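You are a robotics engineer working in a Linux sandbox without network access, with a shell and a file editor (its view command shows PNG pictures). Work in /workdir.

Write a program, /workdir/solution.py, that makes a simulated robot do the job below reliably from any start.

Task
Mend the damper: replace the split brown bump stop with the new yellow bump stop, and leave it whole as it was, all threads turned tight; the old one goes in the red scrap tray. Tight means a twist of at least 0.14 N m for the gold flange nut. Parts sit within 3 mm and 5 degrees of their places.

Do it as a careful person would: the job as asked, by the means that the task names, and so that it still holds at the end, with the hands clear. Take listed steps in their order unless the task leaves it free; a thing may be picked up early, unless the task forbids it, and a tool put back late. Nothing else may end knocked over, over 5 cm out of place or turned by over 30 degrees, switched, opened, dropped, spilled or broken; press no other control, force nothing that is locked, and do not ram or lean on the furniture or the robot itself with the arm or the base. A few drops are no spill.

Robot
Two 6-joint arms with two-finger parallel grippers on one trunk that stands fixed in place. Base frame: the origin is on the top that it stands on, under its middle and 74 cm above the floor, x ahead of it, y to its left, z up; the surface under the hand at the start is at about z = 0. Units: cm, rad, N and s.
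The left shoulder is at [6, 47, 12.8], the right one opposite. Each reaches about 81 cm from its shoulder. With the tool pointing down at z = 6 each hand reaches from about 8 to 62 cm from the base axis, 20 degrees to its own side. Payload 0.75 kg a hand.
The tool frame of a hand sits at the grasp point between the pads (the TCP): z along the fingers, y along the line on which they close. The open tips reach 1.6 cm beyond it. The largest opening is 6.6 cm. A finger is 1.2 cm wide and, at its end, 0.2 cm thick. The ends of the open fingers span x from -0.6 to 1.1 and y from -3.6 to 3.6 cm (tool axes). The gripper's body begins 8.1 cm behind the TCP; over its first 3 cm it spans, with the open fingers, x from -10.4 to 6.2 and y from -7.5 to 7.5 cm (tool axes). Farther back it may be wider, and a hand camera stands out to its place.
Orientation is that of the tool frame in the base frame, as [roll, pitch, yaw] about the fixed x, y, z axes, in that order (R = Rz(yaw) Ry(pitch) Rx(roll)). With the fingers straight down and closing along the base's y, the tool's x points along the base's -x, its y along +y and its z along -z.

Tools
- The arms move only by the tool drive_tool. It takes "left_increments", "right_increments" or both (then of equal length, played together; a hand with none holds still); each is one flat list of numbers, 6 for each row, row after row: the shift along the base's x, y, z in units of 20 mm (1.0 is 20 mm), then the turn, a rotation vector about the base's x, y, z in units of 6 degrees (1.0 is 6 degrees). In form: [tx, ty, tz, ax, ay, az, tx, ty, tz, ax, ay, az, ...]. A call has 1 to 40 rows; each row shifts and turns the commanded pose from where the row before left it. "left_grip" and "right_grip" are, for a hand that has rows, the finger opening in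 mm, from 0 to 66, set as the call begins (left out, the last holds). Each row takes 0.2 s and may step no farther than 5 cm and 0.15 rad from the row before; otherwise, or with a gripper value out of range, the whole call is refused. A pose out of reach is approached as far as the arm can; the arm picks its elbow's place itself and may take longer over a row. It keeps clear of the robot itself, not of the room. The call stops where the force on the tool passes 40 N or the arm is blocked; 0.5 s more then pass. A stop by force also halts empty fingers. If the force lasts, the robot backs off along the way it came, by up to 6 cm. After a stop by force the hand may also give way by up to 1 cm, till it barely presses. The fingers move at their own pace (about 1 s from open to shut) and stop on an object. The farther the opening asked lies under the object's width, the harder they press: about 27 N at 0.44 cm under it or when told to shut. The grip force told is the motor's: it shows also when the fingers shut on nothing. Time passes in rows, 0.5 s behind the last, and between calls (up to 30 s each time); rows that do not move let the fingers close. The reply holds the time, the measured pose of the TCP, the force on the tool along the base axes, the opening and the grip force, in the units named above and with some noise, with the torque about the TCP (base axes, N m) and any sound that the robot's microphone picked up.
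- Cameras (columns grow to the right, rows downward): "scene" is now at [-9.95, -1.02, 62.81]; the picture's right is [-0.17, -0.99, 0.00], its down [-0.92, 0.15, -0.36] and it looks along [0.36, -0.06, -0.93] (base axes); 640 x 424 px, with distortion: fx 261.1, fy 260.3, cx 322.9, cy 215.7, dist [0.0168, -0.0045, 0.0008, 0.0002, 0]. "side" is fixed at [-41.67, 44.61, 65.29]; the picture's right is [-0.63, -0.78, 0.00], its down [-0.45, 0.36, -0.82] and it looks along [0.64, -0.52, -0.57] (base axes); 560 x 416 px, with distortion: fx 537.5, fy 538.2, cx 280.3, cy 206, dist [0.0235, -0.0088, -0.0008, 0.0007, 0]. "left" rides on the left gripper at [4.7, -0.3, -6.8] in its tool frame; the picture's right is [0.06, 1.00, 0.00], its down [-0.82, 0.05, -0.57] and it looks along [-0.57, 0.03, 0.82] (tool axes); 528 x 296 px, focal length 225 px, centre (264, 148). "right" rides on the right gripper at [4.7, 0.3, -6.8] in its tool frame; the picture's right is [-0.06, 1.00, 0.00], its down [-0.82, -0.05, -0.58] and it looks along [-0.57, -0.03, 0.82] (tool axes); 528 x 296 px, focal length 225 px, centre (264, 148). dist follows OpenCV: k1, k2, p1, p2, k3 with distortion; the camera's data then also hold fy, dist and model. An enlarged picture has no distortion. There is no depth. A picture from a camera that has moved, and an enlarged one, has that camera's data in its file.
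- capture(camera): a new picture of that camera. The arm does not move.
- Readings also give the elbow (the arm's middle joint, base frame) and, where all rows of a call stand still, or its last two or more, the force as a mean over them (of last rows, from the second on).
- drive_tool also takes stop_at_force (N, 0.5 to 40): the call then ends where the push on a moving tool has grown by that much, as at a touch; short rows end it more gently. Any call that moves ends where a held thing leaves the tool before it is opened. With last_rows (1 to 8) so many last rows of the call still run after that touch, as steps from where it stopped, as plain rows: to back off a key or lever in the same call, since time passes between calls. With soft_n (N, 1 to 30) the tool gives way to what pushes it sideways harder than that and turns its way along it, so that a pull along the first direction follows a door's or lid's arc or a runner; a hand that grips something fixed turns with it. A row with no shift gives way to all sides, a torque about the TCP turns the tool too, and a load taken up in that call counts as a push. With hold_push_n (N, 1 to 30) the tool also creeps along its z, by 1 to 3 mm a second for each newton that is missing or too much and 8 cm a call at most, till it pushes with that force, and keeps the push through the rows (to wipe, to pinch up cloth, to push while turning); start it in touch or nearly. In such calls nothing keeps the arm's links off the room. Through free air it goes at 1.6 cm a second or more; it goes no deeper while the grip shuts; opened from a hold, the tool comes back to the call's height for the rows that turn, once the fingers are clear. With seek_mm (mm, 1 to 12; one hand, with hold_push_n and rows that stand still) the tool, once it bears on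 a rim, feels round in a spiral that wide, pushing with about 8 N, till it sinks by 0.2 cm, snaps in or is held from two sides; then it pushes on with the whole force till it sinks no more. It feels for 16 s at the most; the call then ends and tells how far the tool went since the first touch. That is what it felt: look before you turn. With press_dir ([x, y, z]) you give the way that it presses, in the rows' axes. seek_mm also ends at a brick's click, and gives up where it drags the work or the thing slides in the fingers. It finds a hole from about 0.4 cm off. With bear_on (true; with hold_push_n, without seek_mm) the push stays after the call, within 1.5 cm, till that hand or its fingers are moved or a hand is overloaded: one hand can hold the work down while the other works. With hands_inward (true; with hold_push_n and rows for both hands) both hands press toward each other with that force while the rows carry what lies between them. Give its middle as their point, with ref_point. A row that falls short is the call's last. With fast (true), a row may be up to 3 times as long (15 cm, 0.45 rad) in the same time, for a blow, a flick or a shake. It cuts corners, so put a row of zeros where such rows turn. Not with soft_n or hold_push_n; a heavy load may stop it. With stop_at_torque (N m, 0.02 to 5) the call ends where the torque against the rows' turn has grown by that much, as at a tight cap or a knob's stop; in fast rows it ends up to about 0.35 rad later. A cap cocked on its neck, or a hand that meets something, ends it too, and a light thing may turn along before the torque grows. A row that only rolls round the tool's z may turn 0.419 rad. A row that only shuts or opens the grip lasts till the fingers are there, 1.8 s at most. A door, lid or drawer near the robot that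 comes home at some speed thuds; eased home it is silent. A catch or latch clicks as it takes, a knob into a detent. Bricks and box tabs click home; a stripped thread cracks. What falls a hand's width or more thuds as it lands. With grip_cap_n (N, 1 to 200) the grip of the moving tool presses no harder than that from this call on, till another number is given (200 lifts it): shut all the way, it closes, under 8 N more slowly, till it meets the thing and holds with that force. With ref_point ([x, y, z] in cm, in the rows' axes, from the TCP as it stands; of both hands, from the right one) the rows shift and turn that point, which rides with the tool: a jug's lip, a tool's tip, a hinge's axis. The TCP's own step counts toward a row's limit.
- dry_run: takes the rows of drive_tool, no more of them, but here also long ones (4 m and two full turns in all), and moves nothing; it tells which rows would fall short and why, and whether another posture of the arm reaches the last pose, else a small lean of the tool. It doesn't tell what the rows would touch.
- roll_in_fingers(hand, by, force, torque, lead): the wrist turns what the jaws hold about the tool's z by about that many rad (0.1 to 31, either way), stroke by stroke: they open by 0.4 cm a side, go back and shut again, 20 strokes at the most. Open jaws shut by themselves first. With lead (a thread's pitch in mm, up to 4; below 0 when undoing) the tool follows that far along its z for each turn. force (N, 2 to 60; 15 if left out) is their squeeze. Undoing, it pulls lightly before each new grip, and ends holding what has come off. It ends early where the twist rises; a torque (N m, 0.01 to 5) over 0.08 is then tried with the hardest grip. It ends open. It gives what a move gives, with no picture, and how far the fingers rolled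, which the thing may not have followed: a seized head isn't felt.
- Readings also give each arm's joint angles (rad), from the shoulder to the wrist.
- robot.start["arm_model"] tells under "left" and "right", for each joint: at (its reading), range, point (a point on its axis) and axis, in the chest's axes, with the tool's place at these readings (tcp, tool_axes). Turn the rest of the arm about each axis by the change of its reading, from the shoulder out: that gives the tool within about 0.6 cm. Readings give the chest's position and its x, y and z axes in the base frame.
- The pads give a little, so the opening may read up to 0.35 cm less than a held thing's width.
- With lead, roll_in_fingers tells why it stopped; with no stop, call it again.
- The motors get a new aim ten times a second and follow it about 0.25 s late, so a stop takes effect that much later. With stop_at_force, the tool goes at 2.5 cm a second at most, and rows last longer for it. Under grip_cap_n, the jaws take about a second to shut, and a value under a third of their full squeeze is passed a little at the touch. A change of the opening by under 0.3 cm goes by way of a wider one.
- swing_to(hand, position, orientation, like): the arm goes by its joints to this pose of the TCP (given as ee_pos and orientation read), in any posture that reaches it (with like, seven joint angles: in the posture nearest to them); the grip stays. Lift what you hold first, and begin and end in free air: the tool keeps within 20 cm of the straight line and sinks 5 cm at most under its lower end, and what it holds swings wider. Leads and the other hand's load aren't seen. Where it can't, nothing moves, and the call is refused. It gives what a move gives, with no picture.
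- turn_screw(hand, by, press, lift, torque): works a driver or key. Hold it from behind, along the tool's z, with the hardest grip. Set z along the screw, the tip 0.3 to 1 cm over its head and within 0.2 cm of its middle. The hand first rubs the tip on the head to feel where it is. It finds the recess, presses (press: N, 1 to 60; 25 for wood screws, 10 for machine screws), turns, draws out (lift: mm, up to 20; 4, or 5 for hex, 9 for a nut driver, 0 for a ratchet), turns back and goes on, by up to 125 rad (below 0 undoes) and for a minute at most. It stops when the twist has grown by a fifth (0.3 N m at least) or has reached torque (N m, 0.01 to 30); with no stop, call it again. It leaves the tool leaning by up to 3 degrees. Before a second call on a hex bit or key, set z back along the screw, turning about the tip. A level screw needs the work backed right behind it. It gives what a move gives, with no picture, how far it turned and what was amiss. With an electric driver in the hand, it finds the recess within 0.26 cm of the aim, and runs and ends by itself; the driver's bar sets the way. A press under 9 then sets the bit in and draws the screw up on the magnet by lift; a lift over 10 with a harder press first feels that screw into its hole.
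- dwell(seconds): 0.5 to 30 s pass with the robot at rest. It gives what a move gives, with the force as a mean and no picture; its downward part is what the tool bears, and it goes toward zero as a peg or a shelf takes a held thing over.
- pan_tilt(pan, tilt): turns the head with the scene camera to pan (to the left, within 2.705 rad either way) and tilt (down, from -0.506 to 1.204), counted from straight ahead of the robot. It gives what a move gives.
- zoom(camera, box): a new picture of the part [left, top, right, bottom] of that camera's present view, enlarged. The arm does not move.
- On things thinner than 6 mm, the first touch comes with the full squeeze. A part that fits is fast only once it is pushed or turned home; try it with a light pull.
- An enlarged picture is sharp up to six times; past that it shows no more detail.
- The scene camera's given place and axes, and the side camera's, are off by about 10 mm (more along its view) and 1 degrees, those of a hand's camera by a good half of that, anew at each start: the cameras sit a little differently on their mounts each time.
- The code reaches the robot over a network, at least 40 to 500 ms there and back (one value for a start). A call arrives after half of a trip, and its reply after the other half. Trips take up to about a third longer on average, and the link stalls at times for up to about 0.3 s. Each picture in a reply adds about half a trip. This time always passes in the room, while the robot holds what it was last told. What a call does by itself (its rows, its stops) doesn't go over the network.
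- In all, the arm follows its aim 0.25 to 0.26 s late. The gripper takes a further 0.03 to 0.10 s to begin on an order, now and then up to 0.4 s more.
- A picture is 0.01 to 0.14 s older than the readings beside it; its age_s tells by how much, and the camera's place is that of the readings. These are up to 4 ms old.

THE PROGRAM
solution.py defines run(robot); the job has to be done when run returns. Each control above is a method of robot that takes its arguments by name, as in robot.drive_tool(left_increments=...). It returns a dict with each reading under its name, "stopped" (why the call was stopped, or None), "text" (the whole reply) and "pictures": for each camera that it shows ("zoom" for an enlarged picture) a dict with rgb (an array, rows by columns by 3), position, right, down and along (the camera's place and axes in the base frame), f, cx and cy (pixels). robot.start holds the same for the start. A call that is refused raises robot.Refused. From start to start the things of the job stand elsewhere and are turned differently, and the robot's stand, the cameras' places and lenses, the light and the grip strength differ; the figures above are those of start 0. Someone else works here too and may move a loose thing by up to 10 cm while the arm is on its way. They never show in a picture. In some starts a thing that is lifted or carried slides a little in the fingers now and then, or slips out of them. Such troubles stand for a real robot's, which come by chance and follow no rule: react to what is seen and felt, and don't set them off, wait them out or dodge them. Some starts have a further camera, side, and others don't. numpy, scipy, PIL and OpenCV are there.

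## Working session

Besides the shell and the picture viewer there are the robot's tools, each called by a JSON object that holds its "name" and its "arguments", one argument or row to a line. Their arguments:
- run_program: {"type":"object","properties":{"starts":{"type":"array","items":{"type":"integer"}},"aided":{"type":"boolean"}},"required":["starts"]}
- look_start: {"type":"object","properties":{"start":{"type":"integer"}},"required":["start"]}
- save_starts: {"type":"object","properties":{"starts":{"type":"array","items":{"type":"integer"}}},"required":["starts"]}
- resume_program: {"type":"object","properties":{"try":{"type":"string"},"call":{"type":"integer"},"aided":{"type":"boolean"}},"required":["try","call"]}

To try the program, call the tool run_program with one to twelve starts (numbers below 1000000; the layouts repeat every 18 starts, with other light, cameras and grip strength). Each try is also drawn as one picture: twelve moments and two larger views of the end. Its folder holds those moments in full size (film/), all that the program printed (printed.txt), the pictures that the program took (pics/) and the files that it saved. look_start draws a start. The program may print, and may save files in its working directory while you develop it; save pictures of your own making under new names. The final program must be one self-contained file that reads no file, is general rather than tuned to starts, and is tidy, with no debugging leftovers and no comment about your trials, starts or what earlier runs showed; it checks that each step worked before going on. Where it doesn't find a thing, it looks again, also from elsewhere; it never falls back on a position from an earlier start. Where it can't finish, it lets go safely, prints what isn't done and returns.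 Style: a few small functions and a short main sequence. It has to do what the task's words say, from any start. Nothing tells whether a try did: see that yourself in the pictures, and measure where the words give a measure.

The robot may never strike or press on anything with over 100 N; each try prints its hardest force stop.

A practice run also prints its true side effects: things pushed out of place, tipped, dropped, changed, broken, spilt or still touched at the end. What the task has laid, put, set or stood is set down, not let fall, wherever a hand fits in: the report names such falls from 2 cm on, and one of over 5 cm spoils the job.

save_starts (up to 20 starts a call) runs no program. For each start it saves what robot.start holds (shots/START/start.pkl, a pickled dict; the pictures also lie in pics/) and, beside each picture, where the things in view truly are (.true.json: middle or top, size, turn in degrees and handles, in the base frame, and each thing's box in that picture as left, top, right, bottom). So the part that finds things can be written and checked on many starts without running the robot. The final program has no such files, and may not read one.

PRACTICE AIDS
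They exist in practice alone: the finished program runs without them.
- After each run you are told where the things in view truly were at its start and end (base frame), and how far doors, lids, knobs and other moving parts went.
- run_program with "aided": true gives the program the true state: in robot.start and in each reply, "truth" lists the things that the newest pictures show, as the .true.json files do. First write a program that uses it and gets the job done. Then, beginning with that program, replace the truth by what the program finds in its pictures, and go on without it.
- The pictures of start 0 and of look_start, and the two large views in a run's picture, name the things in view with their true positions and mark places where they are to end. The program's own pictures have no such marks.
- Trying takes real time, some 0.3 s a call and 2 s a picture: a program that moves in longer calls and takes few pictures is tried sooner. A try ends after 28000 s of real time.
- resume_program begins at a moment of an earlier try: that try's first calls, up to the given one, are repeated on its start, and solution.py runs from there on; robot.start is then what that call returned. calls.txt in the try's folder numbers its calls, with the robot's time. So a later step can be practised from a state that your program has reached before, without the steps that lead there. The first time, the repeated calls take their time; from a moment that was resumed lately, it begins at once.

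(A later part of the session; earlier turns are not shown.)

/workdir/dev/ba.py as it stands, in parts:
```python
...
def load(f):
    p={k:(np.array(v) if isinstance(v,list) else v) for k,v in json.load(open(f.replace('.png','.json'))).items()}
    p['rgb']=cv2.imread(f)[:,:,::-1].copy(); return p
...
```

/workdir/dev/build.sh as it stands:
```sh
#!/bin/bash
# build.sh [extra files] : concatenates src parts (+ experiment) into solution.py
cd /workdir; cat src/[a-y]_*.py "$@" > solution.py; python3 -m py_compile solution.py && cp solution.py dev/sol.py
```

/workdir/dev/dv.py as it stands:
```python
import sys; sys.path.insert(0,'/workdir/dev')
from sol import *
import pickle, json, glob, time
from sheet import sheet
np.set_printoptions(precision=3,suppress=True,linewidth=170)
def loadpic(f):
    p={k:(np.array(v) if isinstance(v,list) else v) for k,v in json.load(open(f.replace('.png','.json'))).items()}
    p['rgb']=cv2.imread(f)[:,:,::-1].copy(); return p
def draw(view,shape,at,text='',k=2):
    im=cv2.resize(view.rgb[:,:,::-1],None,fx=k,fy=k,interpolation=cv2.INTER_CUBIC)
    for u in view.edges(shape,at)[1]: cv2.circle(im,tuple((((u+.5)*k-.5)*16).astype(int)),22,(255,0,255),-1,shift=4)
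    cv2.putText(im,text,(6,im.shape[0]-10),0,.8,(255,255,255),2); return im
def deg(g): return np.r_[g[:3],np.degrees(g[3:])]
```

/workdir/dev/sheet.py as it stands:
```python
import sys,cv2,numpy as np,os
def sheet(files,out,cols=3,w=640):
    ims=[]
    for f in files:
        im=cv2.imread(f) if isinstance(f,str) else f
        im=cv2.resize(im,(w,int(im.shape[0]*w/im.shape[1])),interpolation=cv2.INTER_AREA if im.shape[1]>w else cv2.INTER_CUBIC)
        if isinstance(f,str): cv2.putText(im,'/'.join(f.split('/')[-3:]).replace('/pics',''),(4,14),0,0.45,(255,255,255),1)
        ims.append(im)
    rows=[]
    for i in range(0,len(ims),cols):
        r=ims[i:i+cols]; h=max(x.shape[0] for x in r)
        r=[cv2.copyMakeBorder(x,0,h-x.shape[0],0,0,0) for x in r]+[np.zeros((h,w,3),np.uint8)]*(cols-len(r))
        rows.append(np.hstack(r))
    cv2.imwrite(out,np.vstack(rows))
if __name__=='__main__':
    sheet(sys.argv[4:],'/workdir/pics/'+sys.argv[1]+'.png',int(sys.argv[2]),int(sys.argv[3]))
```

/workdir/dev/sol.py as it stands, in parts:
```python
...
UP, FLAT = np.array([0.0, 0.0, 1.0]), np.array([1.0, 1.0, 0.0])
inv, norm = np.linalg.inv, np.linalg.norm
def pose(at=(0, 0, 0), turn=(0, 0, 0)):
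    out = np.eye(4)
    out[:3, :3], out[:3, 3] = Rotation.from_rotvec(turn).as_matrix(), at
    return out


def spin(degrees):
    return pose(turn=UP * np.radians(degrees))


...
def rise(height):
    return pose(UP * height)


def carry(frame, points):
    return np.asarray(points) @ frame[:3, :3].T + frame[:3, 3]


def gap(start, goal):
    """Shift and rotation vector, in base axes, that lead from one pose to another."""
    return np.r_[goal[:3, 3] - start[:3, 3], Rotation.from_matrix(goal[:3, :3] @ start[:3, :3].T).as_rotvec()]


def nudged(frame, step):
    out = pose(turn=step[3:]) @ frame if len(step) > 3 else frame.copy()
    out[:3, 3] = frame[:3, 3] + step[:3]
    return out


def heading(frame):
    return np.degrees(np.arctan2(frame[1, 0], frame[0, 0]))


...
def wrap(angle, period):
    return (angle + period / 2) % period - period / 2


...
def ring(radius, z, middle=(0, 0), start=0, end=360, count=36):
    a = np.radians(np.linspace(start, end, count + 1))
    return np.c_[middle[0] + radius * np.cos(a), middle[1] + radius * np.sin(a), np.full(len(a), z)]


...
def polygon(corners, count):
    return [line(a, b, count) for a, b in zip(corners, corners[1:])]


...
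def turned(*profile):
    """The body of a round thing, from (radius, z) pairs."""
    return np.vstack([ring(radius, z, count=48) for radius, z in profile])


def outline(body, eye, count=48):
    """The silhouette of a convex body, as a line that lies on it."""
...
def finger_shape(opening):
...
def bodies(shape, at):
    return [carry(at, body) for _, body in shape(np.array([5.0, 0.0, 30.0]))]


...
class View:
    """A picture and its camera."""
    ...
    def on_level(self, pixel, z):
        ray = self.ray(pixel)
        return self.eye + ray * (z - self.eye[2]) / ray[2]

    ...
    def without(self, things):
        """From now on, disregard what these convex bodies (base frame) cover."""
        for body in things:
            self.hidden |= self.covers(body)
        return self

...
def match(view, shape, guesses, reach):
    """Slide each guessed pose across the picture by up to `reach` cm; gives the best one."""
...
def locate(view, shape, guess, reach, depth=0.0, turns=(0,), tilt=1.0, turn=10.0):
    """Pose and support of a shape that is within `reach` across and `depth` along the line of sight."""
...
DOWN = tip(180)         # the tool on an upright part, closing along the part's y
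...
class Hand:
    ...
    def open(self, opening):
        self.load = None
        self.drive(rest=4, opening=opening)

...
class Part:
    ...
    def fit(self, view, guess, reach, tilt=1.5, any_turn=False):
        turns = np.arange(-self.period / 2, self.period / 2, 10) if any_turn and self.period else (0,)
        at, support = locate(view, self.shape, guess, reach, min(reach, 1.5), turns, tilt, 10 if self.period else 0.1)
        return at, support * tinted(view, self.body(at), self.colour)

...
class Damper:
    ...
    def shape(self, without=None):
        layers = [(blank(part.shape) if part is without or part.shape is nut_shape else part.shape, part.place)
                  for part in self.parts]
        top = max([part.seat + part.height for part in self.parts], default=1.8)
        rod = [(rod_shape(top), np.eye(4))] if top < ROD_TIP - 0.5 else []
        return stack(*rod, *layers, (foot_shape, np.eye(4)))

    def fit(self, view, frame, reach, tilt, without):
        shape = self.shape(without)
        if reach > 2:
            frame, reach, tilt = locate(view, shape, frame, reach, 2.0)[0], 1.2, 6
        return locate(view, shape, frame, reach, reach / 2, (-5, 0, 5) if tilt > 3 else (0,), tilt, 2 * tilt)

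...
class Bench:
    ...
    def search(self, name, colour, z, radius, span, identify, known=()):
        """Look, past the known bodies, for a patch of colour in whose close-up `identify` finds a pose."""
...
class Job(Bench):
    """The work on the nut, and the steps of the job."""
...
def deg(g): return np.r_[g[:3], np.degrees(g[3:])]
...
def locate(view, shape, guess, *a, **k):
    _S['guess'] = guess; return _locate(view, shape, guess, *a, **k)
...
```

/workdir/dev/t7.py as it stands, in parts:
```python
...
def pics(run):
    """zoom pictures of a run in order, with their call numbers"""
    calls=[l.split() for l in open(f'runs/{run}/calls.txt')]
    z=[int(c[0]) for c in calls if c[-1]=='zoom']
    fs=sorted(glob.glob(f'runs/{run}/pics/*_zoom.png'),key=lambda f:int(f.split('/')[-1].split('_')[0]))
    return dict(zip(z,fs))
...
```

{"name": "run_program", "arguments": {
  "starts": [11,0,1,2,3,5,12,13,14,15,16,17],
  "aided": true
}}

```text
start 11: the program ran to its end; ended at 383 s after 223 calls; force stops 0; side effects: none; picture: runs/022_start11/film.png
truly, at the start (base frame, cm): yellow bump stop middle [30.7, -11.2, 2.8], turned 124.0 degrees; top mount middle [23.0, 0.0, 9.2], turned -90.0 degrees; gold flange nut middle [23.0, 0.0, 10.9], turned -90.0 degrees; split brown bump stop middle [23.0, 0.0, 4.6], turned -90.0 degrees; scrap top [24.5, 24.0, 0.4], turned -90.0 degrees; red scrap tray middle [24.5, 24.0, 1.8], turned -90.0 degrees; leaflet middle [50.3, -4.1, 13.3], turned -93.0 degrees
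truly, at the end (base frame, cm): yellow bump stop middle [30.7, -11.2, 2.8], turned 124.0 degrees; top mount middle [23.0, 0.0, 9.2], turned -90.0 degrees; gold flange nut middle [23.0, 0.0, 10.9], turned -90.0 degrees; split brown bump stop middle [23.0, 0.0, 4.6], turned -90.0 degrees; scrap top [24.5, 24.0, 0.4], turned -90.0 degrees; red scrap tray middle [24.5, 24.0, 1.8], turned -90.0 degrees; leaflet middle [50.3, -4.1, 13.3], turned -93.0 degrees
lay_aside: the nut is not where it should be
lay_aside: the nut is not where it should be
lay_aside: the nut is nowhere to be seen
lay_aside: the nut is nowhere to be seen
lay_aside: the nut is not where it should be
lay_aside: the nut is nowhere to be seen
Not done: lay aside (nut)
Not done: lay aside (mount)
Not done: scrap (brown stop)
Not done: refit (yellow stop)
Not done: refit (mount)
Not done: screw on (nut)

start 0: the program ran to its end; ended at 359 s after 255 calls; force stops 0; side effects: none; picture: runs/022_start0/film.png
truly, at the start (base frame, cm): yellow bump stop middle [25.5, -19.5, 2.8], turned -28.0 degrees; top mount middle [18.0, 0.0, 9.2], turned -90.0 degrees; gold flange nut middle [18.0, 0.0, 10.9], turned -90.0 degrees; split brown bump stop middle [18.0, 0.0, 4.6], turned -90.0 degrees; scrap top [19.5, 24.0, 0.4], turned -90.0 degrees; leaflet middle [45.5, -11.2, 13.3], turned -74.0 degrees; red scrap tray middle [19.5, 24.0, 1.8], turned -90.0 degrees
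truly, at the end (base frame, cm): yellow bump stop middle [25.5, -19.5, 2.8], turned -28.0 degrees; top mount middle [18.0, 0.0, 9.2], turned -90.0 degrees; gold flange nut middle [18.0, 0.0, 10.9], turned -90.0 degrees; split brown bump stop middle [18.0, 0.0, 4.6], turned -90.0 degrees; scrap top [19.5, 24.0, 0.4], turned -90.0 degrees; red scrap tray middle [19.5, 24.0, 1.8], turned -90.0 degrees; leaflet middle [45.5, -11.2, 13.3], turned -74.0 degrees; carton of spacers middle [50.5, 52.0, 2.1], turned -83.0 degrees; carton of split pins middle [59.0, -42.0, 1.5], turned -94.0 degrees; carton of bushes middle [59.5, 43.0, 1.8], turned -92.0 degrees
lay_aside: the nut is not where it should be
lay_aside: the nut is nowhere to be seen
lay_aside: the nut is nowhere to be seen
lay_aside: the nut is nowhere to be seen
lay_aside: the nut is nowhere to be seen
lay_aside: the nut is not where it should be
Not done: lay aside (nut)
Not done: lay aside (mount)
Not done: scrap (brown stop)
Not done: refit (yellow stop)
Not done: refit (mount)
Not done: screw on (nut)

start 1: the program ran to its end; ended at 351 s after 249 calls; force stops 0; side effects: none; picture: runs/022_start1/film.png
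truly, at the start (base frame, cm): yellow bump stop middle [16.5, -20.5, 2.8], turned -179.0 degrees; top mount middle [18.0, -10.0, 9.2], turned -90.0 degrees; gold flange nut middle [18.0, -10.0, 10.9], turned -90.0 degrees; split brown bump stop middle [18.0, -10.0, 4.6], turned -90.0 degrees; scrap top [19.5, 14.0, 0.4], turned -90.0 degrees; carton of spacers middle [50.5, 42.0, 2.1], turned -83.0 degrees; leaflet middle [38.6, -1.2, 13.3], turned -89.0 degrees; carton of gaiters middle [59.0, 44.0, 1.5], turned -87.0 degrees; carton of bushes middle [59.5, 33.0, 1.8], turned -92.0 degrees
truly, at the end (base frame, cm): yellow bump stop middle [16.5, -20.5, 2.8], turned -179.0 degrees; top mount middle [18.0, -10.0, 9.2], turned -90.0 degrees; gold flange nut middle [18.0, -10.0, 10.9], turned -90.0 degrees; split brown bump stop middle [18.0, -10.0, 4.6], turned -90.0 degrees; scrap top [19.5, 14.0, 0.4], turned -90.0 degrees; red scrap tray middle [19.5, 14.0, 1.8], turned -90.0 degrees; leaflet middle [38.6, -1.2, 13.3], turned -89.0 degrees; carton of spacers middle [50.5, 42.0, 2.1], turned -83.0 degrees; carton of bushes middle [59.5, 33.0, 1.8], turned -92.0 degrees
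lay_aside: the nut is not where it should be
lay_aside: the nut is nowhere to be seen
lay_aside: the nut is nowhere to be seen
lay_aside: the nut is nowhere to be seen
lay_aside: the nut is nowhere to be seen
lay_aside: the nut is nowhere to be seen
Not done: lay aside (nut)
Not done: lay aside (mount)
Not done: scrap (brown stop)
Not done: refit (yellow stop)
Not done: refit (mount)
Not done: screw on (nut)

start 2: the program ran to its end; ended at 254 s after 203 calls; force stops 0; side effects: none; picture: runs/022_start2/film.png
truly, at the start (base frame, cm): yellow bump stop middle [27.3, -6.1, 2.8], turned 126.0 degrees; top mount middle [18.0, -10.0, 9.2], turned -90.0 degrees; gold flange nut middle [18.0, -10.0, 10.9], turned -90.0 degrees; split brown bump stop middle [18.0, -10.0, 4.6], turned -90.0 degrees; scrap top [19.5, 14.0, 0.4], turned -90.0 degrees; leaflet middle [50.0, -8.7, 13.3], turned -88.0 degrees; red scrap tray middle [19.5, 14.0, 1.8], turned -90.0 degrees; carton of bushes middle [59.5, 33.0, 1.8], turned -92.0 degrees; carton of spacers middle [50.5, 42.0, 2.1], turned -83.0 degrees
truly, at the end (base frame, cm): yellow bump stop middle [27.3, -6.1, 2.8], turned 126.0 degrees; top mount middle [18.0, -10.0, 9.2], turned -90.0 degrees; gold flange nut middle [18.0, -10.0, 10.9], turned -90.0 degrees; split brown bump stop middle [18.0, -10.0, 4.6], turned -90.0 degrees; scrap top [19.5, 14.0, 0.4], turned -90.0 degrees; red scrap tray middle [19.5, 14.0, 1.8], turned -90.0 degrees; leaflet middle [50.0, -8.7, 13.3], turned -88.0 degrees; carton of spacers middle [50.5, 42.0, 2.1], turned -83.0 degrees; carton of bushes middle [59.5, 33.0, 1.8], turned -92.0 degrees
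lay_aside: the nut is not where it should be
lay_aside: the nut is not where it should be
lay_aside: the nut is nowhere to be seen
lay_aside: the nut is not where it should be
lay_aside: the nut is nowhere to be seen
lay_aside: the nut is not where it should be
Not done: lay aside (nut)
Not done: lay aside (mount)
Not done: scrap (brown stop)
Not done: refit (yellow stop)
Not done: refit (mount)
Not done: screw on (nut)

start 3: the program ran to its end; ended at 374 s after 243 calls; force stops 0; side effects: none; picture: runs/022_start3/film.png
truly, at the start (base frame, cm): yellow bump stop middle [3.7, -24.2, 2.8], turned -179.0 degrees; top mount middle [23.0, -5.0, 9.2], turned -90.0 degrees; gold flange nut middle [23.0, -5.0, 10.9], turned -90.0 degrees; split brown bump stop middle [23.0, -5.0, 4.6], turned -90.0 degrees; scrap top [24.5, 19.0, 0.4], turned -90.0 degrees; red scrap tray middle [24.5, 19.0, 1.8], turned -90.0 degrees; leaflet middle [55.7, -0.2, 13.3], turned -83.0 degrees
truly, at the end (base frame, cm): yellow bump stop middle [3.7, -24.2, 2.8], turned -179.0 degrees; top mount middle [23.0, -5.0, 9.2], turned -90.0 degrees; gold flange nut middle [23.0, -5.0, 10.9], turned -90.0 degrees; split brown bump stop middle [23.0, -5.0, 4.6], turned -90.0 degrees; scrap top [24.5, 19.0, 0.4], turned -90.0 degrees; red scrap tray middle [24.5, 19.0, 1.8], turned -90.0 degrees; leaflet middle [55.7, -0.2, 13.3], turned -83.0 degrees; carton of spacers middle [55.5, 47.0, 2.1], turned -83.0 degrees
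lay_aside: the nut is not where it should be
lay_aside: the nut is not where it should be
lay_aside: the nut is nowhere to be seen
lay_aside: the nut is not where it should be
lay_aside: the nut is nowhere to be seen
lay_aside: the nut is not where it should be
Not done: lay aside (nut)
Not done: lay aside (mount)
Not done: scrap (brown stop)
Not done: refit (yellow stop)
Not done: refit (mount)
Not done: screw on (nut)

start 5: the program ran to its end; ended at 244 s after 170 calls; force stops 0; side effects: none; picture: runs/022_start5/film.png
truly, at the start (base frame, cm): yellow bump stop middle [23.3, 4.6, 2.8], turned -135.0 degrees; top mount middle [23.0, -5.0, 9.2], turned -90.0 degrees; gold flange nut middle [23.0, -5.0, 10.9], turned -90.0 degrees; split brown bump stop middle [23.0, -5.0, 4.6], turned -90.0 degrees; scrap top [24.5, 19.0, 0.4], turned -90.0 degrees; red scrap tray middle [24.5, 19.0, 1.8], turned -90.0 degrees; leaflet middle [54.3, 5.7, 13.3], turned -73.0 degrees
truly, at the end (base frame, cm): yellow bump stop middle [23.3, 4.6, 2.8], turned -135.0 degrees; top mount middle [23.0, -5.0, 9.2], turned -90.0 degrees; gold flange nut middle [23.0, -5.0, 10.9], turned -90.0 degrees; split brown bump stop middle [23.0, -5.0, 4.6], turned -90.0 degrees; scrap top [24.5, 19.0, 0.4], turned -90.0 degrees; red scrap tray middle [24.5, 19.0, 1.8], turned -90.0 degrees; leaflet middle [54.3, 5.7, 13.3], turned -73.0 degrees
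lay_aside: the nut is not where it should be
lay_aside: the nut is nowhere to be seen
lay_aside: the nut is nowhere to be seen
lay_aside: the nut is not where it should be
lay_aside: the left hand was stopped in row 6 (left hand): the arm was blocked (upper arm on something outside); the commanded pose is now the measured one
lay_aside: the left hand was stopped in row 3 (left hand): the arm was blocked (upper arm on something outside); the commanded pose is now the measured one
Not done: lay aside (nut)
Not done: lay aside (mount)
Not done: scrap (brown stop)
Not done: refit (yellow stop)
Not done: refit (mount)
Not done: screw on (nut)
Not done: drawing the hands back (the left hand was stopped in row 3 (left hand): the arm was blocked (upper arm on something outside); the commanded pose is now the measured one)

start 12: the program ran to its end; ended at 402 s after 259 calls; force stops 0; side effects: none; picture: runs/022_start12/film.png
truly, at the start (base frame, cm): yellow bump stop middle [7.2, -14.2, 2.8], turned 28.0 degrees; top mount middle [23.0, -10.0, 9.2], turned -90.0 degrees; gold flange nut middle [23.0, -10.0, 10.9], turned -90.0 degrees; split brown bump stop middle [23.0, -10.0, 4.6], turned -90.0 degrees; scrap top [24.5, 14.0, 0.4], turned -90.0 degrees; red scrap tray middle [24.5, 14.0, 1.8], turned -90.0 degrees; leaflet middle [46.3, -10.7, 13.3], turned -98.0 degrees
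truly, at the end (base frame, cm): yellow bump stop middle [7.2, -14.2, 2.8], turned 28.0 degrees; top mount middle [23.0, -10.0, 9.2], turned -90.0 degrees; gold flange nut middle [23.0, -10.0, 10.9], turned -90.0 degrees; split brown bump stop middle [23.0, -10.0, 4.6], turned -90.0 degrees; scrap top [24.5, 14.0, 0.4], turned -90.0 degrees; red scrap tray middle [24.5, 14.0, 1.8], turned -90.0 degrees; leaflet middle [46.3, -10.7, 13.3], turned -98.0 degrees; carton of spacers middle [55.5, 42.0, 2.1], turned -83.0 degrees
lay_aside: the nut is not where it should be
lay_aside: the nut is nowhere to be seen
lay_aside: the nut is nowhere to be seen
lay_aside: the nut is nowhere to be seen
lay_aside: the nut is nowhere to be seen
lay_aside: the nut is nowhere to be seen
Not done: lay aside (nut)
Not done: lay aside (mount)
Not done: scrap (brown stop)
Not done: refit (yellow stop)
Not done: refit (mount)
Not done: screw on (nut)

start 13: the program ran to its end; ended at 301 s after 187 calls; force stops 0; side effects: none; picture: runs/022_start13/film.png
truly, at the start (base frame, cm): yellow bump stop middle [21.1, -24.4, 2.8], turned 105.0 degrees; top mount middle [18.0, -10.0, 9.2], turned -90.0 degrees; gold flange nut middle [18.0, -10.0, 10.9], turned -90.0 degrees; split brown bump stop middle [18.0, -10.0, 4.6], turned -90.0 degrees; scrap top [19.5, 14.0, 0.4], turned -90.0 degrees; carton of spacers middle [50.5, 42.0, 2.1], turned -83.0 degrees; carton of gaiters middle [59.0, 44.0, 1.5], turned -87.0 degrees; carton of bushes middle [59.5, 33.0, 1.8], turned -92.0 degrees; leaflet middle [40.7, -5.1, 13.3], turned -93.0 degrees; carton of split pins middle [59.0, -52.0, 1.5], turned -94.0 degrees
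truly, at the end (base frame, cm): yellow bump stop middle [21.1, -24.4, 2.8], turned 105.0 degrees; top mount middle [18.0, -10.0, 9.2], turned -90.0 degrees; gold flange nut middle [18.0, -10.0, 11.1], turned -152.0 degrees; split brown bump stop middle [18.0, -10.0, 4.6], turned -90.0 degrees; scrap top [19.5, 14.0, 0.4], turned -90.0 degrees; red scrap tray middle [19.5, 14.0, 1.8], turned -90.0 degrees; leaflet middle [40.7, -5.1, 13.3], turned -93.0 degrees; carton of spacers middle [50.5, 42.0, 2.1], turned -83.0 degrees; carton of bushes middle [59.5, 33.0, 1.8], turned -92.0 degrees; carton of gaiters middle [59.0, 44.0, 1.5], turned -87.0 degrees
lay_aside: the nut is not where it should be
lay_aside: the nut is not where it should be
lay_aside: the nut is not where it should be
lay_aside: the nut is not where it should be
lay_aside: the nut is not where it should be
lay_aside: the nut is not where it should be
Not done: lay aside (nut)
Not done: lay aside (mount)
Not done: scrap (brown stop)
Not done: refit (yellow stop)
Not done: refit (mount)
Not done: screw on (nut)

start 14: the program ran to its end; ended at 367 s after 238 calls; force stops 0; side effects: none; picture: runs/022_start14/film.png
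truly, at the start (base frame, cm): yellow bump stop middle [14.4, -17.4, 2.8], turned 143.0 degrees; top mount middle [13.0, -5.0, 9.2], turned -90.0 degrees; gold flange nut middle [13.0, -5.0, 10.9], turned -90.0 degrees; split brown bump stop middle [13.0, -5.0, 4.6], turned -90.0 degrees; scrap top [14.5, 19.0, 0.4], turned -90.0 degrees; leaflet middle [42.9, 8.1, 13.3], turned -88.0 degrees; red scrap tray middle [14.5, 19.0, 1.8], turned -90.0 degrees
truly, at the end (base frame, cm): yellow bump stop middle [14.4, -17.4, 2.8], turned 143.0 degrees; top mount middle [13.0, -5.0, 9.2], turned -90.0 degrees; gold flange nut middle [13.0, -5.0, 10.9], turned -90.0 degrees; split brown bump stop middle [13.0, -5.0, 4.6], turned -90.0 degrees; scrap top [14.5, 19.0, 0.4], turned -90.0 degrees; leaflet middle [42.9, 8.1, 13.3], turned -88.0 degrees; red scrap tray middle [14.5, 19.0, 1.8], turned -90.0 degrees; carton of spacers middle [45.5, 47.0, 2.1], turned -83.0 degrees; carton of bushes middle [54.5, 38.0, 1.8], turned -92.0 degrees; carton of split pins middle [54.0, -47.0, 1.5], turned -94.0 degrees; carton of gaiters middle [54.0, 49.0, 1.5], turned -87.0 degrees
lay_aside: the nut is not where it should be
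lay_aside: the nut is nowhere to be seen
lay_aside: the nut is nowhere to be seen
lay_aside: the nut is nowhere to be seen
lay_aside: the nut is nowhere to be seen
lay_aside: the nut is nowhere to be seen
Not done: lay aside (nut)
Not done: lay aside (mount)
Not done: scrap (brown stop)
Not done: refit (yellow stop)
Not done: refit (mount)
Not done: screw on (nut)

start 15: the program ran to its end; ended at 451 s after 250 calls; force stops 0; side effects: none; picture: runs/022_start15/film.png
truly, at the start (base frame, cm): yellow bump stop middle [14.0, -19.7, 2.8], turned 118.0 degrees; top mount middle [18.0, 0.0, 9.2], turned -90.0 degrees; gold flange nut middle [18.0, 0.0, 10.9], turned -90.0 degrees; split brown bump stop middle [18.0, 0.0, 4.6], turned -90.0 degrees; scrap top [19.5, 24.0, 0.4], turned -90.0 degrees; leaflet middle [50.7, 8.4, 13.3], turned -100.0 degrees; red scrap tray middle [19.5, 24.0, 1.8], turned -90.0 degrees
truly, at the end (base frame, cm): yellow bump stop middle [14.0, -19.7, 2.8], turned 118.0 degrees; top mount middle [18.0, 0.0, 9.2], turned -90.0 degrees; gold flange nut middle [18.0, 0.0, 10.9], turned -90.0 degrees; split brown bump stop middle [18.0, 0.0, 4.6], turned -90.0 degrees; scrap top [19.5, 24.0, 0.4], turned -90.0 degrees; red scrap tray middle [19.5, 24.0, 1.8], turned -90.0 degrees; leaflet middle [50.7, 8.4, 13.3], turned -100.0 degrees; carton of spacers middle [50.5, 52.0, 2.1], turned -83.0 degrees; carton of split pins middle [59.0, -42.0, 1.5], turned -94.0 degrees; carton of bushes middle [59.5, 43.0, 1.8], turned -92.0 degrees
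lay_aside: the nut is not where it should be
lay_aside: the nut is nowhere to be seen
lay_aside: the nut is nowhere to be seen
lay_aside: the nut is not where it should be
lay_aside: the nut is nowhere to be seen
lay_aside: the nut is nowhere to be seen
Not done: lay aside (nut)
Not done: lay aside (mount)
Not done: scrap (brown stop)
Not done: refit (yellow stop)
Not done: refit (mount)
Not done: screw on (nut)

start 16: the program ran to its end; ended at 366 s after 252 calls; force stops 0; side effects: none; picture: runs/022_start16/film.png
truly, at the start (base frame, cm): yellow bump stop middle [9.0, -21.0, 2.8], turned -157.0 degrees; top mount middle [23.0, -5.0, 9.2], turned -90.0 degrees; gold flange nut middle [23.0, -5.0, 10.9], turned -90.0 degrees; split brown bump stop middle [23.0, -5.0, 4.6], turned -90.0 degrees; scrap top [24.5, 19.0, 0.4], turned -90.0 degrees; leaflet middle [53.3, -14.6, 13.3], turned -103.0 degrees; red scrap tray middle [24.5, 19.0, 1.8], turned -90.0 degrees
truly, at the end (base frame, cm): yellow bump stop middle [9.0, -21.0, 2.8], turned -157.0 degrees; top mount middle [23.0, -5.0, 9.2], turned -90.0 degrees; gold flange nut middle [23.0, -5.0, 10.9], turned -90.0 degrees; split brown bump stop middle [23.0, -5.0, 4.6], turned -90.0 degrees; scrap top [24.5, 19.0, 0.4], turned -90.0 degrees; red scrap tray middle [24.5, 19.0, 1.8], turned -90.0 degrees; leaflet middle [53.3, -14.6, 13.3], turned -103.0 degrees; carton of spacers middle [55.5, 47.0, 2.1], turned -83.0 degrees
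lay_aside: the nut is not where it should be
lay_aside: the nut is not where it should be
lay_aside: the nut is not where it should be
lay_aside: the nut is not where it should be
lay_aside: the nut is nowhere to be seen
lay_aside: the nut is nowhere to be seen
Not done: lay aside (nut)
Not done: lay aside (mount)
Not done: scrap (brown stop)
Not done: refit (yellow stop)
Not done: refit (mount)
Not done: screw on (nut)

start 17: the program ran to its end; ended at 465 s after 298 calls; force stops 0; side effects: none; picture: runs/022_start17/film.png
truly, at the start (base frame, cm): yellow bump stop middle [21.6, -18.7, 2.8], turned 91.0 degrees; top mount middle [18.0, -10.0, 9.2], turned -90.0 degrees; gold flange nut middle [18.0, -10.0, 10.9], turned -90.0 degrees; split brown bump stop middle [18.0, -10.0, 4.6], turned -90.0 degrees; scrap top [19.5, 14.0, 0.4], turned -90.0 degrees; leaflet middle [45.4, -19.3, 13.3], turned -105.0 degrees; red scrap tray middle [19.5, 14.0, 1.8], turned -90.0 degrees
truly, at the end (base frame, cm): yellow bump stop middle [21.6, -18.7, 2.8], turned 91.0 degrees; top mount middle [18.0, -10.0, 9.2], turned -90.0 degrees; gold flange nut middle [18.0, -10.0, 10.9], turned -90.0 degrees; split brown bump stop middle [18.0, -10.0, 4.6], turned -90.0 degrees; scrap top [19.5, 14.0, 0.4], turned -90.0 degrees; leaflet middle [45.4, -19.3, 13.3], turned -105.0 degrees; red scrap tray middle [19.5, 14.0, 1.8], turned -90.0 degrees; carton of spacers middle [50.5, 42.0, 2.1], turned -83.0 degrees; carton of bushes middle [59.5, 33.0, 1.8], turned -92.0 degrees
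lay_aside: the nut is not where it should be
lay_aside: the nut is nowhere to be seen
lay_aside: the nut is not where it should be
lay_aside: the nut is not where it should be
lay_aside: the nut is nowhere to be seen
lay_aside: the nut is not where it should be
Not done: lay aside (nut)
Not done: lay aside (mount)
Not done: scrap (brown stop)
Not done: refit (yellow stop)
Not done: refit (mount)
Not done: screw on (nut)
```

```bash
cd /workdir; for s in 11 0 1 2 3 5 12 13 14 15 16 17; do grep -m2 nut_s runs/022_start$s/trace.txt | cut -c1-100; done; python3 dev/sheet.py a 3 528 runs/022_start{11,0,1,2,3,5}/fit_014.jpg; grep -n -B12 -m1 'STOP' runs/022_start5/trace.txt | cut -c1-220; grep STOP runs/022_start5/trace.txt | cut -c1-220
```

```text
[25 35s]    fit14 nut_s 0.55 [-0.4  -0.    1.07 -0.01 -0.02 -0.17]
[33 52s]    fit15 nut_s 0.76 [-0.21  0.01  0.6  -0.63  0.03 -2.26]
[24 26s]    fit14 nut_s 0.58 [-0.49  0.08  0.98 -0.01 -0.03  0.4 ]
[33 42s]    fit15 nut_s 0.57 [-0.42  0.09  1.   -0.02 -0.39  0.68]
[27 29s]    fit14 nut_s 0.54 [-0.56  0.01  1.25  0.    0.02  0.1 ]
[36 44s]    fit15 nut_s 0.59 [-0.46  0.01  1.43  0.01 -0.22 -0.3 ]
[24 24s]    fit14 nut_s 0.83 [-0.02  0.02  0.23 -0.01  0.03  0.04]
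[32 33s]    fit16 nut_s 0.65 [-0.18  0.38  0.6  -0.01 -0.02 -0.14]
[26 28s]    fit14 nut_s 0.54 [-0.51  0.04  1.2   0.   -0.01  0.24]
[35 43s]    fit15 nut_s 0.53 [-0.45  0.01  1.12 -0.   -0.34  0.57]
[24 27s]    fit14 nut_s 0.56 [-0.38  0.06  0.94  0.01 -0.04  0.71]
[33 42s]    fit15 nut_s 0.58 [-0.34  0.1   1.02 -0.04 -0.38  0.81]
[25 30s]    fit14 nut_s 0.51 [-0.37  0.02  0.93 -0.01 -0.07  1.13]
[34 46s]    fit15 nut_s 0.57 [-0.37  0.04  1.08 -0.06 -0.35  0.7 ]
[26 36s]    fit14 nut_s 0.85 [-0.04  0.01  0.23 -0.02  0.    0.81]
[36 50s]    fit16 nut_s 0.65 [-0.    0.07  0.05  0.04  0.12 -2.26]
[25 30s]    fit14 nut_s 0.51 [-0.52  0.02  1.12  0.01 -0.01 -0.21]
[34 47s]    fit15 nut_s 0.52 [-0.4  -0.    1.2   0.02 -0.32  0.58]
[25 37s]    fit14 nut_s 0.55 [-0.45  0.02  1.07  0.01 -0.03  0.45]
[34 56s]    fit15 nut_s 0.58 [-0.5   0.04  1.31  0.03 -0.3  -0.09]
[24 25s]    fit14 nut_s 0.45 [-0.26  0.05  0.61  0.02 -0.04  1.11]
[33 40s]    fit15 nut_s 0.56 [-0.46  0.07  1.09 -0.06 -0.35  0.94]
[26 31s]    fit14 nut_s 0.87 [-0.    0.02  0.17  0.01  0.04 -0.65]
[34 41s]    fit16 nut_s 0.63 [ 0.    0.07 -0.04  0.11 -0.04 -2.97]
141-[157 221s]    choose_grasp left nut  [ -13.55   26.07    2.33  -20.77   -6.99 -116.8 ] 149
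142-[161 230s]    fit87 nut_s 0.13 [-17.51  25.53  -1.97] h55 s0
143-[161 230s]    NOT TINTED yellow
144-[161 230s]    fit88 nut_s 0.57 [-18.99  23.36  -0.3 ] h-173 s111
145-[161 230s]    NOT TINTED yellow
146-[161 230s]    fit89 nut_s 0.12 [-16.96  25.14   3.36] h-129 s178
147-[161 230s]    NOT TINTED yellow
148-[161 230s] TROUBLE in survey left nut   the nut is not where it should be
149-[161 230s] TROUBLE in lift left nut the nut is not where it should be
150-[161 230s] TROUBLE in fetch right nut the nut is not where it should be
151-[161 230s] TROUBLE in lay_aside nut the nut is not where it should be
152-[161 230s] > draw_back 
153:[164 236s] STOP stopped in row 6 (left hand): the arm was blocked (upper arm on something outside); the commanded pose is now  [-5.39, 27.5, 17.64] [26.84, -23.11, 26.14]
[164 236s] STOP stopped in row 6 (left hand): the arm was blocked (upper arm on something outside); the commanded pose is now  [-5.39, 27.5, 17.64] [26.84, -23.11, 26.14]
[167 240s] STOP stopped in row 3 (left hand): the arm was blocked (upper arm on something outside); the commanded pose is now  [-5.03, 28.12, 17.46] [26.87, -23.12, 26.15]
[170 244s] STOP stopped in row 3 (left hand): the arm was blocked (upper arm on something outside); the commanded pose is now  [-4.97, 28.61, 17.42] [26.86, -23.13, 26.14]
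```

View /workdir/pics/a.png

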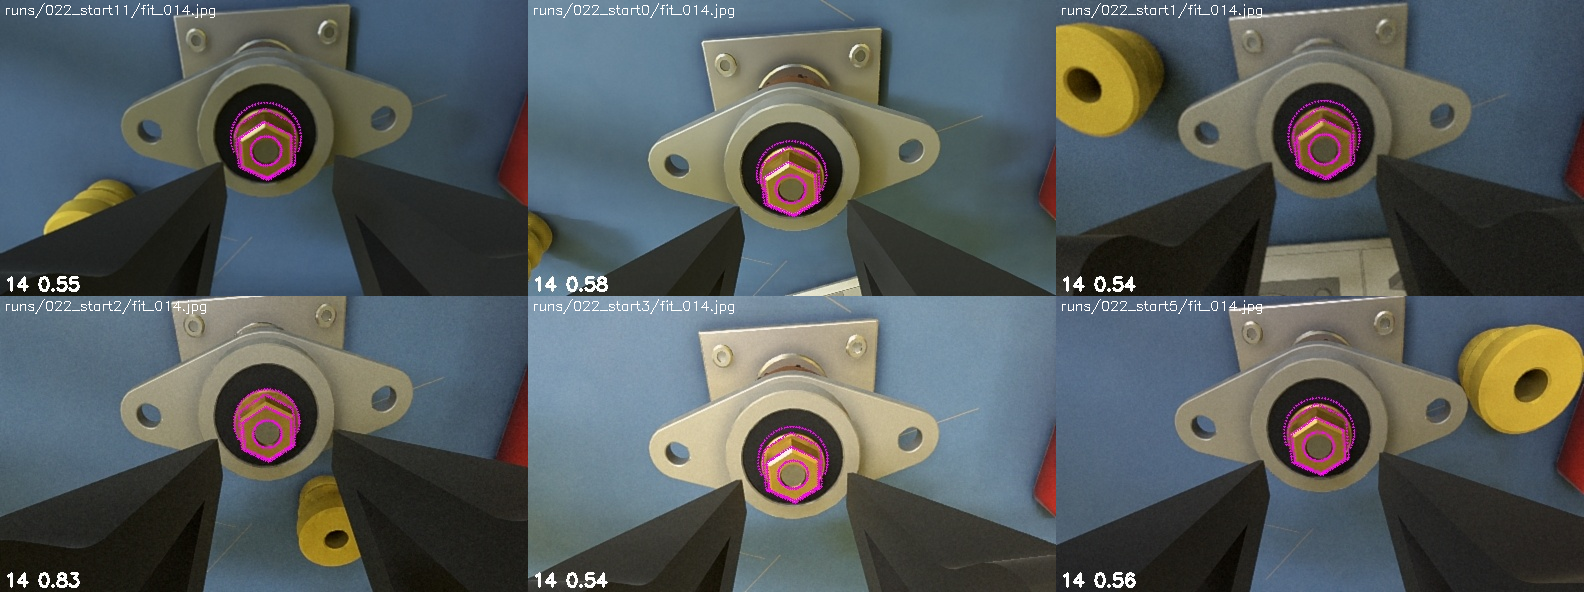

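```bash
cd /workdir && cat > dev/mkset.py <<'EOF'
from t7 import *
import re
def setup(run,start):
    class Q: pass
    Q.start=pickle.load(open(f'shots/{start}/start.pkl','rb')); h=Hand(Q,'right'); P=pics(run)
    k=[n for n in sorted(P) if loadpic(P[n])['position'][1]<-3 and loadpic(P[n])['position'][2]<50][0]
    v=View(loadpic(P[k])); tool=v.camera@inv(h.mounting)
    f,s=locate(v,finger_shape(6.6),tool,2.2,2.0,tilt=.6,turn=.6); assert s>.8; h.correction=inv(v.camera)@tool@inv(f)@v.camera
    def get(n,opening):
        p=loadpic(P[n]); tool=View(p).camera@inv(h.mounting)
        v=View(p,h.correction).without(bodies(finger_shape(opening),tool)); return v,tool
    return get,P
def one(a):
    run,st=a; out=[]; get,P=setup(run,st); L=open(f'runs/{run}/trace.txt').read().split('\n'); job=Job(R); D=job.damper
    for i,l in enumerate(L):
        m=re.match(r'\[(\d+) \d+s\] +inspect right nut (\S+) (\S+)',l)
        if m and int(m[1]) in P:
            n=int(m[1]); v,tool=get(n,2.8); t=None
            for l2 in L[i+1:i+2]:
                m2=re.search(r'grip_nut.*\(\[(.*?), (.*?), (.*?)\], (\S+),',l2)
                if m2: t=[float(x) for x in m2.groups()]
            if t is None and len(out)%3: continue
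            g=pose(tool[:3,3]*FLAT); g[:3,:3]=np.eye(3); 
            fr,s=D.fit(v,g,2.5,1.5,job.nut); fr,s=locate(v,D.shape(job.nut),fr,.8,.4,(0,),1.5,3)
            h=float(m[2]); h=h if h>5 else None
            if s>.8: out.append(dict(kind='rod',run=run,n=n,view=v,tool=tool,frame=fr,truth=t,h=h,yaw=float(m[3])))
        m=re.match(r'\[(\d+) \d+s\] +fit\d+ nut_s',l)
        if m and 'check_load' in L[i+1]: 
            v,tool=get(int(m[1]),1.6); out.append(dict(kind='hand',run=run,n=int(m[1]),view=v,tool=tool))
        elif m and 'inspect' not in L[i+1] and int(m[1]) in P and float(l.split('nut_s')[1].split()[0])>.8:
            p=loadpic(P[int(m[1])])
            if p['position'][2]<25 and not any(o['n']==int(m[1]) for o in out):
                v,tool=get(int(m[1]),3.8); out.append(dict(kind='bench',run=run,n=int(m[1]),view=v,tool=tool))
    for o in out: o['view'].tone=None
    return out
if __name__=='__main__':
    from multiprocessing import Pool
    runs=[(f'020_start{s}',s) for s in range(12)]+[(f'021_start{s}',s) for s in (4,7)]
    S=sum(Pool(6).map(one,runs),[]); pickle.dump(S,open('dev/nutset.pkl','wb'))
    import collections; print(collections.Counter(o['kind'] for o in S), sum(o.get('truth') is not None for o in S))
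EOF
nproc; dev/build.sh; grep -m3 -A1 'inspect right nut' runs/020_start1/trace.txt; time OMP_NUM_THREADS=1 python3 dev/mkset.py
```

```text
2
[19 18s]    inspect right nut 10.45 0.2
[24 24s]    fit12 <lamb 0.94 [-0.25 -0.02 -0.02 -0.28  0.45 -0.01]
--
[24 24s]    inspect right nut 10.42 -0.2
[29 28s]    fit14 <lamb 0.92 [ 0.02 -0.04  0.   -0.1  -0.04  0.01]
--
[29 28s]    inspect right nut 10.42 -0.1
[30 31s]    grip_nut  10.42 0 open 1.61 27.7 q7 2.311 ([18.0, -10.0, 10.9], -90.0, 0)
Counter({'rod': 222, 'bench': 66, 'hand': 38}) 188
real	1m16.231s
user	2m23.893s
sys	0m4.883s
```

```bash
cd /workdir && cat > dev/t11.py <<'EOF'
from t7 import *
import sol
face=ring(0.86,1.1,count=6); hexa=np.r_[face,ring(.98,1.01,count=6),ring(.98,.2,count=6)]
flange=turned((1.04,0),(1.1,.06),(1.1,.14),(1.04,.2)); bore=ring(.445,1.1,count=24); whole=np.r_[hexa,flange]
def old(eye):
    corners, fl, b = ring(0.98, 1.04, count=6), turned((1.1, 0), (1.1, 0.2)), ring(0.44, 1.14, count=24)
    return [(polygon(corners, 6) + [b], np.r_[corners, corners - 0.84 * UP]), ([ring(1.1, 0.2)], fl)]
def sil(eye): return [([outline(whole,eye,72),bore],whole)]
def sil2(eye): return [([outline(whole,eye,72),bore]+polygon(ring(.92,1.06,count=6),3),whole)]
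def mid(eye): return [([bore]+polygon(ring(.93,1.05,count=6),6),hexa),([outline(flange,eye,48)],flange)]
def sil3(eye): return [([outline(whole,eye,72),bore]+polygon(face,3),whole)]
V=dict(old=old,sil=sil,sil2=sil2,mid=mid,sil3=sil3)
def ev(o,shape):
    v=o['view']
    if v.tone is None: v.tone=np.sqrt(v.rgb.astype(np.float32)/max(np.percentile(v.rgb,90),1.)).astype(np.float32)
    turns=np.arange(-30,30,10); rng=np.random.default_rng(o['n'])
    if o['kind']=='rod':
        fr=o['frame']; h=o['h'] or 10.9
        at,s=locate(v,shape,fr@rise(h+rng.normal()*.1)@spin(rng.uniform(0,60)),.6,.6,turns,.4,10); at=inv(fr)@at
        eye,m=carry(inv(fr),v.eye),carry(at,UP*.55); z=(eye-(m-eye)*(eye[:2]@(m-eye)[:2])/norm((m-eye)[:2])**2)[2]-.55
        t=o['truth']; return [s,z-(t[2]-.55) if t else np.nan,at[2,3]-z,wrap(heading(at)-(t[3]+90 if t else o['yaw']),60)]
    if o['kind']=='hand':
        at,s=locate(v,shape,nudged(o['tool']@DOWN@rise(-2.05),rng.normal(size=3)*.1),.55,.55,(0,),1.1,10); d=deg(gap(np.eye(4),DOWN@inv(o['tool'])@at))
        return [s,d[0],d[2]+2.05,d[5]]
    g=pose(v.on_level(v.size/2,.55)*FLAT); ref,s0=locate(v,old,g,1.5,1.5,turns,1.5,10)
    at,s=locate(v,shape,nudged(ref,rng.normal(size=3)*.3),1.2,1.2,(0,),1.5,10); return [s,norm(gap(ref,at)[:2]),gap(ref,at)[2],np.degrees(gap(ref,at)[5])]
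def job(a): return ev(S[a[0]],V[a[1]])
if __name__=='__main__':
    from multiprocessing import Pool
    S=pickle.load(open('dev/nutset.pkl','rb')); S=[o for i,o in enumerate(S) if o['kind']!='rod' or i%2]
    for name in sys.argv[1:] or V:
        r=np.array(Pool(2).map(job,[(i,name) for i in range(len(S))]))
        for k in ('rod','hand','bench'):
            x=r[[o['kind']==k for o in S]]
            print(f'{name:5}{k:6} sup min {x[:,0].min():.2f} p10 {np.percentile(x[:,0],10):.2f} med {np.median(x[:,0]):.2f} |',' | '.join(f'{np.nanmean(c):5.2f} sd {np.nanstd(c):.2f} max {np.nanmax(abs(c-np.nanmean(c))):.2f}' for c in x.T[1:]))
EOF
time OMP_NUM_THREADS=1 python3 dev/t11.py
```

```text
old  rod    sup min 0.68 p10 0.81 med 0.90 | -0.01 sd 0.04 max 0.12 |  0.02 sd 0.18 max 0.66 | -0.13 sd 1.63 max 5.90
old  hand   sup min 0.72 p10 0.84 med 0.97 | -0.03 sd 0.14 max 0.36 | -0.00 sd 0.20 max 0.40 | -0.08 sd 0.62 max 2.96
old  bench  sup min 0.56 p10 0.92 med 0.96 |  0.01 sd 0.02 max 0.19 |  0.01 sd 0.06 max 0.45 | -0.05 sd 0.49 max 2.28
sil  rod    sup min 0.64 p10 0.78 med 0.92 |  0.00 sd 0.07 max 0.41 |  0.05 sd 0.17 max 0.78 |  0.25 sd 2.24 max 6.92
sil  hand   sup min 0.85 p10 0.89 med 0.95 |  0.04 sd 0.15 max 0.37 | -0.08 sd 0.20 max 0.46 | -0.42 sd 1.01 max 3.54
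sil  bench  sup min 0.69 p10 0.93 med 0.99 |  0.11 sd 0.24 max 1.91 | -0.24 sd 0.59 max 4.61 | -0.22 sd 0.62 max 1.99
sil2 rod    sup min 0.67 p10 0.77 med 0.86 | -0.00 sd 0.08 max 0.40 |  0.08 sd 0.22 max 0.79 |  0.13 sd 2.37 max 6.13
sil2 hand   sup min 0.80 p10 0.84 med 0.91 |  0.08 sd 0.17 max 0.42 | -0.12 sd 0.22 max 0.42 | -0.61 sd 1.37 max 4.29
sil2 bench  sup min 0.54 p10 0.85 med 0.88 |  0.11 sd 0.25 max 1.96 | -0.21 sd 0.62 max 4.90 | -0.35 sd 0.90 max 3.69
mid  rod    sup min 0.65 p10 0.73 med 0.82 |  0.01 sd 0.06 max 0.17 |  0.12 sd 0.29 max 0.77 |  0.03 sd 2.80 max 8.40
mid  hand   sup min 0.68 p10 0.72 med 0.81 |  0.06 sd 0.18 max 0.42 | -0.08 sd 0.24 max 0.44 | -1.43 sd 2.23 max 7.29
mid  bench  sup min 0.49 p10 0.74 med 0.78 |  0.05 sd 0.06 max 0.30 |  0.05 sd 0.19 max 0.98 | -0.87 sd 2.59 max 8.70
sil3 rod    sup min 0.60 p10 0.75 med 0.88 |  0.01 sd 0.07 max 0.41 |  0.07 sd 0.18 max 0.77 |  0.07 sd 2.25 max 6.64
sil3 hand   sup min 0.75 p10 0.84 med 0.96 |  0.05 sd 0.15 max 0.37 | -0.08 sd 0.20 max 0.42 | -0.30 sd 0.83 max 2.97
sil3 bench  sup min 0.54 p10 0.88 med 0.95 |  0.11 sd 0.24 max 1.89 | -0.21 sd 0.59 max 4.64 | -0.20 sd 0.56 max 1.41
real	1m42.123s
user	3m3.831s
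sys	0m11.822s
```

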